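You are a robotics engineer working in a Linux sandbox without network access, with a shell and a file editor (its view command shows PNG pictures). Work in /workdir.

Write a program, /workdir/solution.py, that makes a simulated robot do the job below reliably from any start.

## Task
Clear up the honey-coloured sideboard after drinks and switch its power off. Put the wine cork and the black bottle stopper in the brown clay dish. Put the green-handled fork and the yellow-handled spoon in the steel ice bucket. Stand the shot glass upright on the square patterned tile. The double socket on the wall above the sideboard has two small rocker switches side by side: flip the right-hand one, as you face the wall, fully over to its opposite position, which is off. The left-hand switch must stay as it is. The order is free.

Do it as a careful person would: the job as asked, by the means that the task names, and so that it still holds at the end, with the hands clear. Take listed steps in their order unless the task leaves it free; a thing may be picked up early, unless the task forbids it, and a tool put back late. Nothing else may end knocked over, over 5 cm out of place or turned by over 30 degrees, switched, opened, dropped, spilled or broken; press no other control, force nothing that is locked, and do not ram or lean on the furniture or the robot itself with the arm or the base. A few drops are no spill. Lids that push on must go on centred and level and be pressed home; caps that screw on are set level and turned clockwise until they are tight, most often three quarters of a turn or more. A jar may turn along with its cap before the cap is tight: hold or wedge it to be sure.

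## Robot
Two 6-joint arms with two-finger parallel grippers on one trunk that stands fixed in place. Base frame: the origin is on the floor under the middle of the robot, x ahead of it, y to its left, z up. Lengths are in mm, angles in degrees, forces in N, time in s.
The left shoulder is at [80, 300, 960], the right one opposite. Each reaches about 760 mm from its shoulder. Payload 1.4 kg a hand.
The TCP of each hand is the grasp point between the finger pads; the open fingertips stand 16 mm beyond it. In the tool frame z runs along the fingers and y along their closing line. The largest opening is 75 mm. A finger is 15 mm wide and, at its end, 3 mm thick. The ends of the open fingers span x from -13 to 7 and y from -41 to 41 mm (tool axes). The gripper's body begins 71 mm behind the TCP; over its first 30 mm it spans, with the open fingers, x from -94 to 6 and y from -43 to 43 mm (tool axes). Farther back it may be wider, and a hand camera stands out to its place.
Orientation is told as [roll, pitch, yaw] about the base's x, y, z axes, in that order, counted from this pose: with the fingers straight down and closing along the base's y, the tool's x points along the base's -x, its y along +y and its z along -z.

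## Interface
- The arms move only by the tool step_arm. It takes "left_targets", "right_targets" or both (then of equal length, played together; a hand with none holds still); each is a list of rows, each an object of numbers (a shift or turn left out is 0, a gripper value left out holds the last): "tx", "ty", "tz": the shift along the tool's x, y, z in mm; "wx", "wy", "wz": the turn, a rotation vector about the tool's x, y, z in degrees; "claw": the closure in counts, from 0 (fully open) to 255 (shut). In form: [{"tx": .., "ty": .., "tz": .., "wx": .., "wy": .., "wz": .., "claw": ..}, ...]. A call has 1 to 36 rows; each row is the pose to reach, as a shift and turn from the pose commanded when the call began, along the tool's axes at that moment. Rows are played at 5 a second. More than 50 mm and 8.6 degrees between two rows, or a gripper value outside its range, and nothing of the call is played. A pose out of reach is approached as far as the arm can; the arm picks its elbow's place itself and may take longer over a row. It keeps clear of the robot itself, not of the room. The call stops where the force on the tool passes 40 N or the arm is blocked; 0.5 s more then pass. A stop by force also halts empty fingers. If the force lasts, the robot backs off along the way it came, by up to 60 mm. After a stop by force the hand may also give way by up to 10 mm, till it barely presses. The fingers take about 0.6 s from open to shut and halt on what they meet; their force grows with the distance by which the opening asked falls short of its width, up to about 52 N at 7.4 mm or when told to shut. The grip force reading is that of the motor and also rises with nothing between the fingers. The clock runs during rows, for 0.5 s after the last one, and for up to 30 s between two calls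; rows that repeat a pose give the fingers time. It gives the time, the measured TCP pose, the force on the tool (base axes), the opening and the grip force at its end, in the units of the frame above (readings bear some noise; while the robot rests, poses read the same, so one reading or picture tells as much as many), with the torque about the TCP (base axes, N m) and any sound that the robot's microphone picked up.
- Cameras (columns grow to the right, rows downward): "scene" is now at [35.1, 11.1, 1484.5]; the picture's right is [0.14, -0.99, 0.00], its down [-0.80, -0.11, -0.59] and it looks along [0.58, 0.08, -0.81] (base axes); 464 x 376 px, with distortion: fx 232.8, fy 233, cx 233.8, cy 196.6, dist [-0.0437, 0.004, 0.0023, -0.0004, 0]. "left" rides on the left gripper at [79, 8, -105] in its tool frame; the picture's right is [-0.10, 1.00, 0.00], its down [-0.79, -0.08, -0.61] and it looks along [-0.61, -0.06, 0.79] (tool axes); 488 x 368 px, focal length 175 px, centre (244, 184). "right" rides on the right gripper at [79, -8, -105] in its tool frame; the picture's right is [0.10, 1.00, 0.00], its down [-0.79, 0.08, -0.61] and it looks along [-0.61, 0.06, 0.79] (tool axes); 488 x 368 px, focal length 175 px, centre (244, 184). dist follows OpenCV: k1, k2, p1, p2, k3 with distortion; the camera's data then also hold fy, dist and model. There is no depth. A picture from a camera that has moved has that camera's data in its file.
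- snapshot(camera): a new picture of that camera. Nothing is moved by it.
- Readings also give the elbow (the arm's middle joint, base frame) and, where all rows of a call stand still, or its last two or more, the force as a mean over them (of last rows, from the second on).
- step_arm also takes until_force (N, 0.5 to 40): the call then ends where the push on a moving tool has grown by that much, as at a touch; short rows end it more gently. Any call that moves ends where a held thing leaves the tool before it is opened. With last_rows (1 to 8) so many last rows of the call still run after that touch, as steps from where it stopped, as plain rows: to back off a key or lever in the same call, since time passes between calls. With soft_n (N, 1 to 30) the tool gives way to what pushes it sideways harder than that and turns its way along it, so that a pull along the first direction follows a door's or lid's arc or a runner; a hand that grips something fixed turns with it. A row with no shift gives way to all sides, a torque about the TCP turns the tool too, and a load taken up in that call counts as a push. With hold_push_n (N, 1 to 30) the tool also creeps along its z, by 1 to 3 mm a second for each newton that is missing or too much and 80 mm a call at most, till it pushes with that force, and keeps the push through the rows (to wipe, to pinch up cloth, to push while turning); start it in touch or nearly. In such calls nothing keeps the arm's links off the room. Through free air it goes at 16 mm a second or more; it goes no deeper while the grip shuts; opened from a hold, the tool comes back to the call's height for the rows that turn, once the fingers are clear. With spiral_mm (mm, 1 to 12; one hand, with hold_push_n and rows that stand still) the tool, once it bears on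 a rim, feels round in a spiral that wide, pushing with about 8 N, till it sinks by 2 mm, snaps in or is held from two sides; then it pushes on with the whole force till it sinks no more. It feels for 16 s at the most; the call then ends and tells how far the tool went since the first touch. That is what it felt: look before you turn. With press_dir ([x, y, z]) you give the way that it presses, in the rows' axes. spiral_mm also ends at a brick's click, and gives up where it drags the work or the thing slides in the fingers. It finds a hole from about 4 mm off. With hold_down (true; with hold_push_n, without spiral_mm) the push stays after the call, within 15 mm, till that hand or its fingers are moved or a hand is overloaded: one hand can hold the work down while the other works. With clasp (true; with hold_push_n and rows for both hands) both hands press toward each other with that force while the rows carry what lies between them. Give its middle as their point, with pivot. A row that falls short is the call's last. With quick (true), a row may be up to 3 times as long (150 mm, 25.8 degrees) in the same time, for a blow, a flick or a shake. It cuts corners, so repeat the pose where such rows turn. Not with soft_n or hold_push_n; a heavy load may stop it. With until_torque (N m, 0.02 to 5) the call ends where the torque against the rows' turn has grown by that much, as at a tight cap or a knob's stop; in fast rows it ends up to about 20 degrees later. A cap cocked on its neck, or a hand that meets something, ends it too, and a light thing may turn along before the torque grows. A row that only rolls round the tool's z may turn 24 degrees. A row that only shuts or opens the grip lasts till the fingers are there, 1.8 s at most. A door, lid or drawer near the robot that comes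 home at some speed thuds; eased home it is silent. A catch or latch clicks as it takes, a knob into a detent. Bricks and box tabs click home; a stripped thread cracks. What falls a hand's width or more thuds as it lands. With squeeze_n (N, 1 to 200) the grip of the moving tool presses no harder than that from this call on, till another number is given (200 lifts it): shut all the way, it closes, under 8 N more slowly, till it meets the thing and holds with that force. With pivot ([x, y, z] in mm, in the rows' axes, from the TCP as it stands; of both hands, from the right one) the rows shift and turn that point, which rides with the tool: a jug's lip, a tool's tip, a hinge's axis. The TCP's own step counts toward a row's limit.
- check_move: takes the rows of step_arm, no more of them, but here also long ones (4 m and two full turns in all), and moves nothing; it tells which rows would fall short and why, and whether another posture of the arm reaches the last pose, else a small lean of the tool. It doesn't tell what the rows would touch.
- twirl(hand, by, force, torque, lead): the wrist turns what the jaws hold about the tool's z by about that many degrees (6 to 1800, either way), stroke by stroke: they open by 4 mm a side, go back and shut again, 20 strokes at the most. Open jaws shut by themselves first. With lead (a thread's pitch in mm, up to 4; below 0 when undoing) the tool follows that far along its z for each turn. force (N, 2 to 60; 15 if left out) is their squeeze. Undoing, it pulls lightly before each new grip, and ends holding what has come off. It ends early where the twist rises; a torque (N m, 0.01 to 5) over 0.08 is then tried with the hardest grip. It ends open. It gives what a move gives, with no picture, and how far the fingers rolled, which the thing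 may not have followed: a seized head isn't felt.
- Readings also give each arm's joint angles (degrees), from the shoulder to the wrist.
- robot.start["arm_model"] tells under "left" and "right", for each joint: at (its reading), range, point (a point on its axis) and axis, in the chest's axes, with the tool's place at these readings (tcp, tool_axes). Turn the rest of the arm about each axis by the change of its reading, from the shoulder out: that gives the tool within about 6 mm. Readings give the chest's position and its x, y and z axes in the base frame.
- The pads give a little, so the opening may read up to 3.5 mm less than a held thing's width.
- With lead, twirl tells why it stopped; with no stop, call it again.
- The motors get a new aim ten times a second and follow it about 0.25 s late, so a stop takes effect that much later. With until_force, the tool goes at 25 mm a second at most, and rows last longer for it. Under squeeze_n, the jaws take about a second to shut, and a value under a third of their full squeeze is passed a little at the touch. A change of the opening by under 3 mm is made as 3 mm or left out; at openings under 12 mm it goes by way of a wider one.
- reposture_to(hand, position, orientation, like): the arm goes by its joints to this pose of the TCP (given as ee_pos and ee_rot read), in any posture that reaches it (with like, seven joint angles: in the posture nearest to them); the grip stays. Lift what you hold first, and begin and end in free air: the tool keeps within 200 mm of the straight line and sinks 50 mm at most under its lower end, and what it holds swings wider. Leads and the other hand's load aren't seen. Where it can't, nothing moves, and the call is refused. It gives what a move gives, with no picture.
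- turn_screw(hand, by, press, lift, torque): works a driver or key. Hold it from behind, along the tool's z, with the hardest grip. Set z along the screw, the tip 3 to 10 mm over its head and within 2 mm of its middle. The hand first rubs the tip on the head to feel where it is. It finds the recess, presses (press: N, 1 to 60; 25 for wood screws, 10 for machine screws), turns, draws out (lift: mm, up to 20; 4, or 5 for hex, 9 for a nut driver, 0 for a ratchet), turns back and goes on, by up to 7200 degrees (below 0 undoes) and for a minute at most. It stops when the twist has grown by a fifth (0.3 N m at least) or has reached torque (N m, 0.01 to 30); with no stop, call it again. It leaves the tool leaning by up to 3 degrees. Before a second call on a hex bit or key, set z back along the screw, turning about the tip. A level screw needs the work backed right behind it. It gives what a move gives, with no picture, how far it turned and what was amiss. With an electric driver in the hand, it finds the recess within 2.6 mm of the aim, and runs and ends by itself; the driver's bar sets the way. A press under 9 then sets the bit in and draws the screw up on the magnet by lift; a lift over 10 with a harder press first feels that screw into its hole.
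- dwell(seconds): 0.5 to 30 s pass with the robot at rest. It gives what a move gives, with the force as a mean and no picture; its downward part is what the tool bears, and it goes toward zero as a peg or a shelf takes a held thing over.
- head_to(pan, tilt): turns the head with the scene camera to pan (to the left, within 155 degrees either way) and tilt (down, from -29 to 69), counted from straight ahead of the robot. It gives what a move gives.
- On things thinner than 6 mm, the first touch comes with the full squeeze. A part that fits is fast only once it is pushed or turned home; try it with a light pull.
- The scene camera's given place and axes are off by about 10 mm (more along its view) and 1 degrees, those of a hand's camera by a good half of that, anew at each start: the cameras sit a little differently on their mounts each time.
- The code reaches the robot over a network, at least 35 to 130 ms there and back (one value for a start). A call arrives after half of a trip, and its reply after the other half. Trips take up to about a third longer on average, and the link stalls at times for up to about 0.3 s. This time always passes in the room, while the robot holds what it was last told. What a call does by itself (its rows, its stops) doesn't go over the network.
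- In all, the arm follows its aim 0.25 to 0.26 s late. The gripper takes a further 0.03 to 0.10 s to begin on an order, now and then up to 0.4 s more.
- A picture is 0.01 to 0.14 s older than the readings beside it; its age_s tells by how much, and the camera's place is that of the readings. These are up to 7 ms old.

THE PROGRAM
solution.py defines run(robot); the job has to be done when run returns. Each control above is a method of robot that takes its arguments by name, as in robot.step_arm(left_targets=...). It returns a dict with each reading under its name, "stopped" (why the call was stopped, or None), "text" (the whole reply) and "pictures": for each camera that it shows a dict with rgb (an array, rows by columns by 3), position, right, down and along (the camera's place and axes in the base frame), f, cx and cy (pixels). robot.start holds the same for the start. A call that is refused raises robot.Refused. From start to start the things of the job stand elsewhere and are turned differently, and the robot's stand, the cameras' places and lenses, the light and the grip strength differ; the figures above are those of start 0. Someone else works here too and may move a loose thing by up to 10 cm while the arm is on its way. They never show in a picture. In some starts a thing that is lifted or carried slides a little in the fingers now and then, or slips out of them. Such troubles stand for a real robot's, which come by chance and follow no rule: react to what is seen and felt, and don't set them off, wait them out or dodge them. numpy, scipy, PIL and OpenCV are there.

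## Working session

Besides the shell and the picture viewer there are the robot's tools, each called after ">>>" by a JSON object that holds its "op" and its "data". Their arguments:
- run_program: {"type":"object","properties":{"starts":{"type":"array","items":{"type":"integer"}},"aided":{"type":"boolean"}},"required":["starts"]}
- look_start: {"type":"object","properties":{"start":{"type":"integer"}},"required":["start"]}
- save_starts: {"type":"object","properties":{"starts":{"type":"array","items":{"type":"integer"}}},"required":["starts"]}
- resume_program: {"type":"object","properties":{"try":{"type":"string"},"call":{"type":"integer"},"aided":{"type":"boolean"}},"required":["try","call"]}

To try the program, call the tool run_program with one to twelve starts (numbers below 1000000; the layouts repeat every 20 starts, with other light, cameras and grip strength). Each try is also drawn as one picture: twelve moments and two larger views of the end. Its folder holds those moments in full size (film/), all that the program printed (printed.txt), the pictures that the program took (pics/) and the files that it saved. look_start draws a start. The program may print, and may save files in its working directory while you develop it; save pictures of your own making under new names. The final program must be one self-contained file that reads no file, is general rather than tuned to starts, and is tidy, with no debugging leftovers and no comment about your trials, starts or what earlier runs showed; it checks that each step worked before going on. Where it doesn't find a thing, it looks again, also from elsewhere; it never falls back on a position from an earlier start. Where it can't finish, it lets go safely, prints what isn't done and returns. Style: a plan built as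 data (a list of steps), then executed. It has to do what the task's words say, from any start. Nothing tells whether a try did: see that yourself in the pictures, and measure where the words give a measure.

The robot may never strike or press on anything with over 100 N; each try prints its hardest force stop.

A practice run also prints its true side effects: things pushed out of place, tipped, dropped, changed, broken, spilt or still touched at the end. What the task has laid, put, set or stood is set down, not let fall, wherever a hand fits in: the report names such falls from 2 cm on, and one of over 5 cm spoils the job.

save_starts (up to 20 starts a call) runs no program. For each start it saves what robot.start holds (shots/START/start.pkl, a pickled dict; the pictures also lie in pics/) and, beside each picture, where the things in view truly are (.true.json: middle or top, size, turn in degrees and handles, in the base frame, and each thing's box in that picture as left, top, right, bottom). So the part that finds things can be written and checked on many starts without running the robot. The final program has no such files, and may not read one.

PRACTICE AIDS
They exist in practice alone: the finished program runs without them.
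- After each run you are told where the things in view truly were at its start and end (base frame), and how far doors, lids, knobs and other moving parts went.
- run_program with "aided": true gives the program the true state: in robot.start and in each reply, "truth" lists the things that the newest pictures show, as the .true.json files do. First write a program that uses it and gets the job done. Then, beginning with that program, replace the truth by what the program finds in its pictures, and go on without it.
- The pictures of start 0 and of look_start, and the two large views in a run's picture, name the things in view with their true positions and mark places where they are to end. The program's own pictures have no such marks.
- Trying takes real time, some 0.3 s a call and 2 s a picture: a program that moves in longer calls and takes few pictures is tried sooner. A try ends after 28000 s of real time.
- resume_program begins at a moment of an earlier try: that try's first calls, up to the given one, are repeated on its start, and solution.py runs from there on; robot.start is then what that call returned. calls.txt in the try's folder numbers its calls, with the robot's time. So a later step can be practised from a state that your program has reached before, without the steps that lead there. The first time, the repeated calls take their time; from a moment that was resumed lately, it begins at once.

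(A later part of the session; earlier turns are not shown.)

>>> {"op": "run_program", "data": {"starts": [180,184,187,191,193,195], "aided": true}}

```text
start 180: the program ran to its end; ended at 588 s after 301 calls; force stops 0; side effects: wine cork was dropped, not set down; wine cork was let fall 9 cm into its place; picture: runs/019_start180/film.png
truly, at the start (base frame, mm): wine cork middle [500.0, -142.0, 774.0], turned 0.0 degrees; clay cazuela middle [640.0, -102.0, 780.0], turned 0.0 degrees; bottle stopper middle [480.0, -20.0, 783.0], turned 131.0 degrees; tapas fork middle [423.0, 53.0, 767.0], turned 88.0 degrees; ice bucket middle [638.0, 91.0, 822.0], turned 9.0 degrees; coffee spoon middle [480.0, 128.0, 767.0], turned 90.0 degrees; shot glass middle [491.0, 235.0, 791.0], turned -105.0 degrees; tile coaster middle [626.0, 269.0, 767.0], turned -10.0 degrees; third socket switch middle [779.0, -85.0, 1067.0], turned to -7.0 degrees (shut -7.0, open 7.0); green table protector middle [526.0, 433.0, 761.0], turned 0.0 degrees; bar drawer middle [508.0, 480.0, 623.0], slid to 0.0 (shut 0.0, open 291.0); red painted cup middle [645.0, 558.0, 813.0], turned 0.0 degrees; picnic drawer middle [508.0, 70.0, 623.0], slid to 0.0 (shut 0.0, open 291.0); ceramic globe lantern middle [575.0, 663.0, 868.0], turned 0.0 degrees
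truly, at the end (base frame, mm): wine cork middle [623.0, -88.0, 779.0], turned 69.0 degrees; clay cazuela middle [640.0, -102.0, 780.0], turned 0.0 degrees; bottle stopper middle [643.0, -133.0, 783.0], turned 85.0 degrees; tapas fork middle [654.0, 93.0, 829.0], turned 157.0 degrees; ice bucket middle [638.0, 91.0, 822.0], turned 9.0 degrees; coffee spoon middle [644.0, 67.0, 827.0], turned 152.0 degrees; shot glass middle [624.0, 269.0, 799.0], turned -92.0 degrees; tile coaster middle [626.0, 269.0, 767.0], turned -10.0 degrees; fourth socket switch middle [779.0, -115.0, 1067.0], turned to -7.0 degrees (shut -7.0, open 7.0); third socket switch middle [779.0, -85.0, 1067.0], turned to -7.0 degrees (shut -7.0, open 7.0); citronella candle middle [428.0, 703.0, 816.0], turned 0.0 degrees
truly, parts that move: third socket switch turns from -7 (shut) to 7 (open) degrees: -7 at the start, -7 to -7 on the way, -7 at the end; bar drawer slides from 0 (shut) to 291 (open) mm: 0 at the start, 0 to 0 on the way, 0 at the end; picnic drawer slides from 0 (shut) to 291 (open) mm: 0 at the start, 0 to 0 on the way, 0 at the end; fourth socket switch turns from -7 (shut) to 7 (open) degrees: 7 at the start, -7 to 7 on the way, -7 at the end; picnic cupboard bolt slides from 0 (shut) to 24 (open) mm: 0 at the start, 0 to 0 on the way, 0 at the end
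127 Setback: dropped
588 end t 588.0 cpu 91

start 184: the program ran to its end; ended at 908 s after 431 calls; force stops 0; side effects: shot tipped; ceramic lantern was pushed out of place; shot was dropped, not set down; picture: runs/019_start184/film.png
truly, at the start (base frame, mm): wine cork middle [435.0, -136.0, 774.0], turned -38.0 degrees; clay cazuela middle [579.0, -117.0, 780.0], turned -92.0 degrees; bottle stopper middle [374.0, -136.0, 783.0], turned 158.0 degrees; tapas fork middle [365.0, -41.0, 767.0], turned -176.0 degrees; ice bucket middle [570.0, 28.0, 822.0], turned 0.0 degrees; coffee spoon middle [421.0, 119.0, 767.0], turned 74.0 degrees; shot glass middle [391.0, 229.0, 791.0], turned -131.0 degrees; tile coaster middle [581.0, 163.0, 767.0], turned -116.0 degrees; fourth socket switch middle [729.0, -265.0, 1067.0], turned to 7.0 degrees (shut -7.0, open 7.0); third socket switch middle [729.0, -235.0, 1067.0], turned to -7.0 degrees (shut -7.0, open 7.0); green table protector middle [476.0, 363.0, 761.0], turned 0.0 degrees; bar drawer middle [458.0, 330.0, 623.0], slid to 0.0 (shut 0.0, open 291.0); red painted cup middle [595.0, 488.0, 813.0], turned 0.0 degrees; ceramic globe lantern middle [525.0, 593.0, 868.0], turned 0.0 degrees; citronella candle middle [378.0, 633.0, 816.0], turned 0.0 degrees; picnic drawer middle [458.0, -80.0, 623.0], slid to 0.0 (shut 0.0, open 291.0)
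truly, at the end (base frame, mm): wine cork middle [562.0, -99.0, 780.0], turned -1.0 degrees; clay cazuela middle [579.0, -117.0, 780.0], turned -92.0 degrees; bottle stopper middle [578.0, -142.0, 789.0], turned 172.0 degrees; tapas fork middle [583.0, 36.0, 828.0], turned -141.0 degrees; ice bucket middle [570.0, 28.0, 822.0], turned 0.0 degrees; coffee spoon middle [569.0, 17.0, 820.0], turned 125.0 degrees; shot glass middle [507.0, 194.0, 783.0], turned -114.0 degrees; tile coaster middle [581.0, 163.0, 767.0], turned -116.0 degrees; fourth socket switch middle [729.0, -265.0, 1067.0], turned to -7.0 degrees (shut -7.0, open 7.0); third socket switch middle [729.0, -235.0, 1067.0], turned to -7.0 degrees (shut -7.0, open 7.0); citronella candle middle [378.0, 633.0, 816.0], turned 0.0 degrees; green table protector middle [476.0, 363.0, 761.0], turned 0.0 degrees; copper wine rack middle [505.0, 780.0, 945.0], turned 18.0 degrees
truly, parts that move: fourth socket switch turns from -7 (shut) to 7 (open) degrees: 7 at the start, -7 to 7 on the way, -7 at the end; third socket switch turns from -7 (shut) to 7 (open) degrees: -7 at the start, -7 to -7 on the way, -7 at the end; bar drawer slides from 0 (shut) to 291 (open) mm: 0 at the start, 0 to 0 on the way, 0 at the end; picnic drawer slides from 0 (shut) to 291 (open) mm: 0 at the start, 0 to 0 on the way, 0 at the end; picnic cupboard bolt slides from 0 (shut) to 24 (open) mm: 0 at the start, 0 to 0 on the way, 0 at the end; bar cupboard bolt slides from 0 (shut) to 24 (open) mm: 0 at the start, 0 to 0 on the way, 0 at the end
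138 Setback: dropped
691 Setback: the shot glass is not in sight
883 Setback: no way to take the shot glass
896 Setback: the shot glass is not where it was
908 Not done: put the shot glass on the tile
908 end t 908.0 cpu 156

start 187: the program ran to its end; ended at 617 s after 335 calls; force stops 0; side effects: bottle stopper was dropped, not set down; bottle stopper was let fall 8 cm into its place; picture: runs/019_start187/film.png
truly, at the start (base frame, mm): wine cork middle [361.0, 229.0, 774.0], turned 170.0 degrees; clay cazuela middle [574.0, 274.0, 780.0], turned -98.0 degrees; bottle stopper middle [419.0, 208.0, 783.0], turned -168.0 degrees; tapas fork middle [365.0, 342.0, 767.0], turned -111.0 degrees; ice bucket middle [570.0, 432.0, 822.0], turned 0.0 degrees; coffee spoon middle [430.0, 462.0, 767.0], turned 90.0 degrees; shot glass middle [359.0, 512.0, 791.0], turned -36.0 degrees; tile coaster middle [545.0, 566.0, 767.0], turned -64.0 degrees; fourth socket switch middle [729.0, 35.0, 1067.0], turned to 7.0 degrees (shut -7.0, open 7.0); third socket switch middle [729.0, 65.0, 1067.0], turned to -7.0 degrees (shut -7.0, open 7.0); picnic drawer middle [458.0, 220.0, 623.0], slid to 0.0 (shut 0.0, open 291.0); bar drawer middle [458.0, 630.0, 623.0], slid to 0.0 (shut 0.0, open 291.0)
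truly, at the end (base frame, mm): wine cork middle [572.0, 299.0, 780.0], turned -164.0 degrees; clay cazuela middle [574.0, 274.0, 780.0], turned -98.0 degrees; bottle stopper middle [554.0, 245.0, 789.0], turned -154.0 degrees; tapas fork middle [596.0, 430.0, 832.0], turned -168.0 degrees; ice bucket middle [570.0, 432.0, 822.0], turned 0.0 degrees; coffee spoon middle [576.0, 440.0, 821.0], turned -167.0 degrees; shot glass middle [541.0, 566.0, 799.0], turned -58.0 degrees; tile coaster middle [545.0, 566.0, 767.0], turned -64.0 degrees; fourth socket switch middle [729.0, 35.0, 1067.0], turned to -7.0 degrees (shut -7.0, open 7.0); third socket switch middle [729.0, 65.0, 1067.0], turned to -7.0 degrees (shut -7.0, open 7.0)
truly, parts that move: fourth socket switch turns from -7 (shut) to 7 (open) degrees: 7 at the start, -7 to 7 on the way, -7 at the end; third socket switch turns from -7 (shut) to 7 (open) degrees: -7 at the start, -7 to -7 on the way, -7 at the end; picnic drawer slides from 0 (shut) to 291 (open) mm: 0 at the start, 0 to 0 on the way, 0 at the end; bar drawer slides from 0 (shut) to 291 (open) mm: 0 at the start, 0 to 0 on the way, 0 at the end; picnic cupboard bolt slides from 0 (shut) to 24 (open) mm: 0 at the start, 0 to 0 on the way, 0 at the end; bar cupboard bolt slides from 0 (shut) to 24 (open) mm: 0 at the start, 0 to 0 on the way, 0 at the end
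124 Setback: dropped
616 end t 616.7 cpu 94

start 191: the program ran to its end; ended at 723 s after 348 calls; force stops 0; side effects: shot tipped; ceramic lantern was pushed out of place; shot was dropped, not set down; picture: runs/019_start191/film.png
truly, at the start (base frame, mm): wine cork middle [518.0, -170.0, 774.0], turned -57.0 degrees; clay cazuela middle [622.0, -167.0, 780.0], turned -92.0 degrees; bottle stopper middle [461.0, -142.0, 783.0], turned -126.0 degrees; tapas fork middle [409.0, -36.0, 767.0], turned 67.0 degrees; ice bucket middle [631.0, 62.0, 822.0], turned -174.0 degrees; coffee spoon middle [480.0, 49.0, 767.0], turned 90.0 degrees; shot glass middle [421.0, 257.0, 791.0], turned 70.0 degrees; tile coaster middle [534.0, 261.0, 767.0], turned 26.0 degrees; green table protector middle [526.0, 354.0, 761.0], turned 0.0 degrees; bar drawer middle [508.0, 380.0, 623.0], slid to 0.0 (shut 0.0, open 291.0); red painted cup middle [645.0, 479.0, 813.0], turned 0.0 degrees; citronella candle middle [428.0, 624.0, 816.0], turned 0.0 degrees; ceramic globe lantern middle [575.0, 584.0, 868.0], turned 0.0 degrees; picnic drawer middle [508.0, -30.0, 623.0], slid to 0.0 (shut 0.0, open 291.0)
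truly, at the end (base frame, mm): wine cork middle [620.0, -144.0, 780.0], turned -135.0 degrees; clay cazuela middle [622.0, -167.0, 780.0], turned -91.0 degrees; bottle stopper middle [607.0, -181.0, 783.0], turned 111.0 degrees; tapas fork middle [636.0, 53.0, 825.0], turned 161.0 degrees; ice bucket middle [632.0, 62.0, 822.0], turned -174.0 degrees; coffee spoon middle [661.0, 59.0, 829.0], turned 161.0 degrees; shot glass middle [607.0, 273.0, 786.0], turned 97.0 degrees; tile coaster middle [534.0, 261.0, 767.0], turned 26.0 degrees; citronella candle middle [428.0, 624.0, 816.0], turned 0.0 degrees
truly, parts that move: bar drawer slides from 0 (shut) to 291 (open) mm: 0 at the start, 0 to 0 on the way, 0 at the end; picnic drawer slides from 0 (shut) to 291 (open) mm: 0 at the start, 0 to 0 on the way, 0 at the end; fourth socket switch turns from -7 (shut) to 7 (open) degrees: 7 at the start, -7 to 7 on the way, -7 at the end; third socket switch turns from -7 (shut) to 7 (open) degrees: -7 at the start, -7 to -7 on the way, -7 at the end; picnic cupboard bolt slides from 0 (shut) to 24 (open) mm: 0 at the start, 0 to 0 on the way, 0 at the end; bar cupboard bolt slides from 0 (shut) to 24 (open) mm: 0 at the start, 0 to 0 on the way, 0 at the end
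125 Setback: dropped
660 Setback: the shot glass is not where it was
672 Setback: no way to take the shot glass
707 Not done: put the shot glass on the tile
707 end t 707.4 cpu 146

start 193: the program ran to its end; ended at 1000 s after 487 calls; force stops 0; side effects: none; picture: runs/019_start193/film.png
truly, at the start (base frame, mm): wine cork middle [450.0, -168.0, 774.0], turned 0.0 degrees; clay cazuela middle [587.0, -125.0, 780.0], turned -3.0 degrees; bottle stopper middle [475.0, -56.0, 783.0], turned -36.0 degrees; tapas fork middle [365.0, -52.0, 767.0], turned -108.0 degrees; ice bucket middle [552.0, 87.0, 822.0], turned 9.0 degrees; coffee spoon middle [430.0, 102.0, 767.0], turned 90.0 degrees; shot glass middle [408.0, 226.0, 791.0], turned -29.0 degrees; tile coaster middle [571.0, 249.0, 767.0], turned -140.0 degrees; fourth socket switch middle [729.0, -165.0, 1067.0], turned to 7.0 degrees (shut -7.0, open 7.0); third socket switch middle [729.0, -135.0, 1067.0], turned to -7.0 degrees (shut -7.0, open 7.0); green table protector middle [476.0, 407.0, 761.0], turned 0.0 degrees; bar drawer middle [458.0, 430.0, 623.0], slid to 0.0 (shut 0.0, open 291.0); red painted cup middle [595.0, 532.0, 813.0], turned 0.0 degrees; ceramic globe lantern middle [525.0, 637.0, 868.0], turned 0.0 degrees; citronella candle middle [378.0, 677.0, 816.0], turned 0.0 degrees; picnic drawer middle [458.0, 20.0, 623.0], slid to 0.0 (shut 0.0, open 291.0)
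truly, at the end (base frame, mm): wine cork middle [587.0, -151.0, 780.0], turned 60.0 degrees; clay cazuela middle [587.0, -125.0, 780.0], turned -3.0 degrees; bottle stopper middle [587.0, -97.0, 789.0], turned -38.0 degrees; tapas fork middle [569.0, 85.0, 830.0], turned -121.0 degrees; ice bucket middle [552.0, 87.0, 822.0], turned 9.0 degrees; coffee spoon middle [562.0, 101.0, 825.0], turned -142.0 degrees; shot glass middle [566.0, 250.0, 799.0], turned -26.0 degrees; tile coaster middle [571.0, 249.0, 767.0], turned -140.0 degrees; fourth socket switch middle [729.0, -165.0, 1067.0], turned to -7.0 degrees (shut -7.0, open 7.0); third socket switch middle [729.0, -135.0, 1067.0], turned to -7.0 degrees (shut -7.0, open 7.0); citronella candle middle [378.0, 677.0, 816.0], turned 0.0 degrees; ceramic globe lantern middle [525.0, 637.0, 868.0], turned 0.0 degrees; green table protector middle [476.0, 407.0, 761.0], turned 0.0 degrees
truly, parts that move: fourth socket switch turns from -7 (shut) to 7 (open) degrees: 7 at the start, -7 to 7 on the way, -7 at the end; third socket switch turns from -7 (shut) to 7 (open) degrees: -7 at the start, -7 to -7 on the way, -7 at the end; bar drawer slides from 0 (shut) to 291 (open) mm: 0 at the start, 0 to 0 on the way, 0 at the end; picnic drawer slides from 0 (shut) to 291 (open) mm: 0 at the start, 0 to 0 on the way, 0 at the end; picnic cupboard bolt slides from 0 (shut) to 24 (open) mm: 0 at the start, 0 to 0 on the way, 0 at the end
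43 Setback: the left hand camera does not find the edges of the mat
195 Setback: the fork has moved
234 Setback: dropped
999 end t 999.5 cpu 155

start 195: the program ran to its end; ended at 1186 s after 548 calls; force stops 0; side effects: wine cork was dropped, not set down; wine cork was let fall 6 cm into its place; picture: runs/019_start195/film.png
truly, at the start (base frame, mm): wine cork middle [450.0, -324.0, 774.0], turned 0.0 degrees; clay cazuela middle [590.0, -284.0, 780.0], turned 0.0 degrees; bottle stopper middle [463.0, -202.0, 783.0], turned 45.0 degrees; tapas fork middle [422.0, -77.0, 767.0], turned -80.0 degrees; ice bucket middle [553.0, -98.0, 822.0], turned 4.0 degrees; coffee spoon middle [370.0, -143.0, 767.0], turned 88.0 degrees; shot glass middle [499.0, 17.0, 791.0], turned 14.0 degrees; tile coaster middle [465.0, 134.0, 767.0], turned -15.0 degrees; fourth socket switch middle [729.0, -265.0, 1067.0], turned to 7.0 degrees (shut -7.0, open 7.0); third socket switch middle [729.0, -235.0, 1067.0], turned to -7.0 degrees (shut -7.0, open 7.0); green table protector middle [476.0, 251.0, 761.0], turned 0.0 degrees; ceramic globe lantern middle [525.0, 481.0, 868.0], turned 0.0 degrees; red painted cup middle [595.0, 376.0, 813.0], turned 0.0 degrees; citronella candle middle [378.0, 521.0, 816.0], turned 0.0 degrees; bar drawer middle [458.0, 330.0, 623.0], slid to 0.0 (shut 0.0, open 291.0); picnic drawer middle [458.0, -80.0, 623.0], slid to 0.0 (shut 0.0, open 291.0)
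truly, at the end (base frame, mm): wine cork middle [495.0, -357.0, 771.0], turned -74.0 degrees; clay cazuela middle [590.0, -284.0, 780.0], turned 0.0 degrees; bottle stopper middle [592.0, -259.0, 789.0], turned 14.0 degrees; tapas fork middle [564.0, -99.0, 827.0], turned -164.0 degrees; ice bucket middle [551.0, -95.0, 822.0], turned 5.0 degrees; coffee spoon middle [554.0, -84.0, 823.0], turned -166.0 degrees; shot glass middle [466.0, 134.0, 799.0], turned 81.0 degrees; tile coaster middle [465.0, 134.0, 767.0], turned -15.0 degrees; fourth socket switch middle [729.0, -265.0, 1067.0], turned to -7.0 degrees (shut -7.0, open 7.0); third socket switch middle [729.0, -235.0, 1067.0], turned to -7.0 degrees (shut -7.0, open 7.0); citronella candle middle [378.0, 521.0, 816.0], turned 0.0 degrees; copper wine rack middle [505.0, 668.0, 945.0], turned 18.0 degrees; ceramic globe lantern middle [525.0, 481.0, 868.0], turned 0.0 degrees; garnacha wine bottle middle [482.0, 661.0, 859.0], turned 21.0 degrees
truly, parts that move: fourth socket switch turns from -7 (shut) to 7 (open) degrees: 7 at the start, -7 to 7 on the way, -7 at the end; third socket switch turns from -7 (shut) to 7 (open) degrees: -7 at the start, -7 to -7 on the way, -7 at the end; bar drawer slides from 0 (shut) to 291 (open) mm: 0 at the start, 0 to 0 on the way, 0 at the end; picnic drawer slides from 0 (shut) to 291 (open) mm: 0 at the start, 0 to 0 on the way, 0 at the end
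124 Setback: dropped
325 Setback: the spoon has moved
525 Setback: the wine cork is not where it was
620 Setback: the wine cork is not in sight
692 Setback: something is in the way of the shot glass
772 Setback: the shot glass has moved
1185 Not done: put the wine cork in the clay dish
1185 end t 1185.9 cpu 198
```

```bash
cd /workdir
f(){ sed -E 's/ (dish|cket|tile|pper|fork|poon) -?[0-9]+,-?[0-9]+( \|)?//g; s/in: (fork|spoon) ?(fork|spoon)?//' | cut -c1-110; }
echo 184; grep -A200 "DROP shot" runs/019_start184/debug.txt | grep -v "lookout\|MISSING\|press\|socket" | f | head -32; echo 191; grep -A200 "DROP shot" runs/019_start191/debug.txt | grep -v "lookout\|press\|socket" | f | head -24; echo 193; head -8 runs/019_start193/debug.txt | f
```

```text
184
  DROP shot glass [548.1 160.2 853. ]
  614 grip 52 -> 52.1 0.1 at [543.9 162.2 856.1] tilt 36.0
  617 grip 0 -> 0.0 34.2 at [545.6 161.7 858. ] tilt 37.0
Setback: dropped
  618 grip 30 -> 30.0 0.1 at [545.8 162.8 858. ] tilt 37.0
621 survey
Setback: the shot glass is not in sight
  694 grip 48 -> 48.1 0.1 at [565.  362.3 833.1] tilt 30.0
696 survey
Setback: the shot glass is not in sight
  772 grip 66 -> 65.9 0.1 at [565.5 362.8 833.2] tilt 30.0
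774 survey
781 switch
796 switch
  SOUND heard click
806 survey
Setback: the shot glass is not in sight
825 survey
Setback: the shot glass is not in sight
843 survey
Setback: the shot glass is not in sight
860 survey
Setback: the shot glass is not in sight
878 survey
  883 #96 scene cork 1,-1 | lass -29,403  
Setback: no way to take the shot glass
883 survey
883 take shot glass left [458.9 587.1 790.5]
Setback: the shot glass is not where it was
900 survey
Not done: put the shot glass on the tile
end t 908.0 cpu 156
191
  DROP shot glass [537.8 282.8 857.7]
  639 grip 51 -> 51.4 0.0 at [530.  282.6 861. ] tilt 9.0
  642 grip 0 -> 0.0 25.6 at [530.1 282.8 860.9] tilt 9.0
Setback: dropped
  643 grip 30 -> 30.0 0.1 at [530.1 282.8 860.9] tilt 9.0
646 survey
  650 #61 scene cork 3,-2 | lass -76,312  
650 take shot glass left [547.9 603.1 790.5]
  660 #62 left  MISSING shot glass 
Setback: the shot glass is not where it was
664 survey
  672 #63 scene cork 3,-2 | lass -11,392  
Setback: no way to take the shot glass
672 survey
  672 #64 scene cork 3,-2 | lass -11,392  
672 switch
688 switch
  SOUND heard click
700 survey
  707 #70 scene cork 3,-3 | lass -11,392  
Setback: no way to take the shot glass
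707 survey
  707 #71 scene cork 3,-2 | lass -11,392  
Setback: no way to take the shot glass
193
12 survey
  12 #3 scene cork 1,1 | lass 2,1  in:
Setback: the left hand camera does not find the edges of the mat
47 survey
  52 #12 scene cork 1,2 | lass 2,1  in:
Setback: the left hand camera does not find the edges of the mat
87 survey
  92 #21 scene cork 1,1 | lass 2,1  in:
```

```bash
cd /workdir; wc -l src/*.py; cat build.sh
```

```text
  334 src/10_base.py
  151 src/20_kin.py
  136 src/25_things.py
  320 src/30_see.py
   51 src/35_socket.py
  140 src/40_arm.py
  271 src/50_plan.py
  330 src/60_job.py
  173 src/70_steps.py
 1906 total
#!/bin/bash
# build.sh final | dev | stub
cd /workdir
case $1 in
 final) cat src/*.py > solution.py;;
 dev) cat src/*.py dev/hooks.py > solution.py;;
 stub) cat src/10* src/20* src/25* src/40* src/50* src/60* dev/stub_see.py src/70* dev/hooks.py > solution.py;;
esac
python3 -m py_compile solution.py && wc -l solution.py
```

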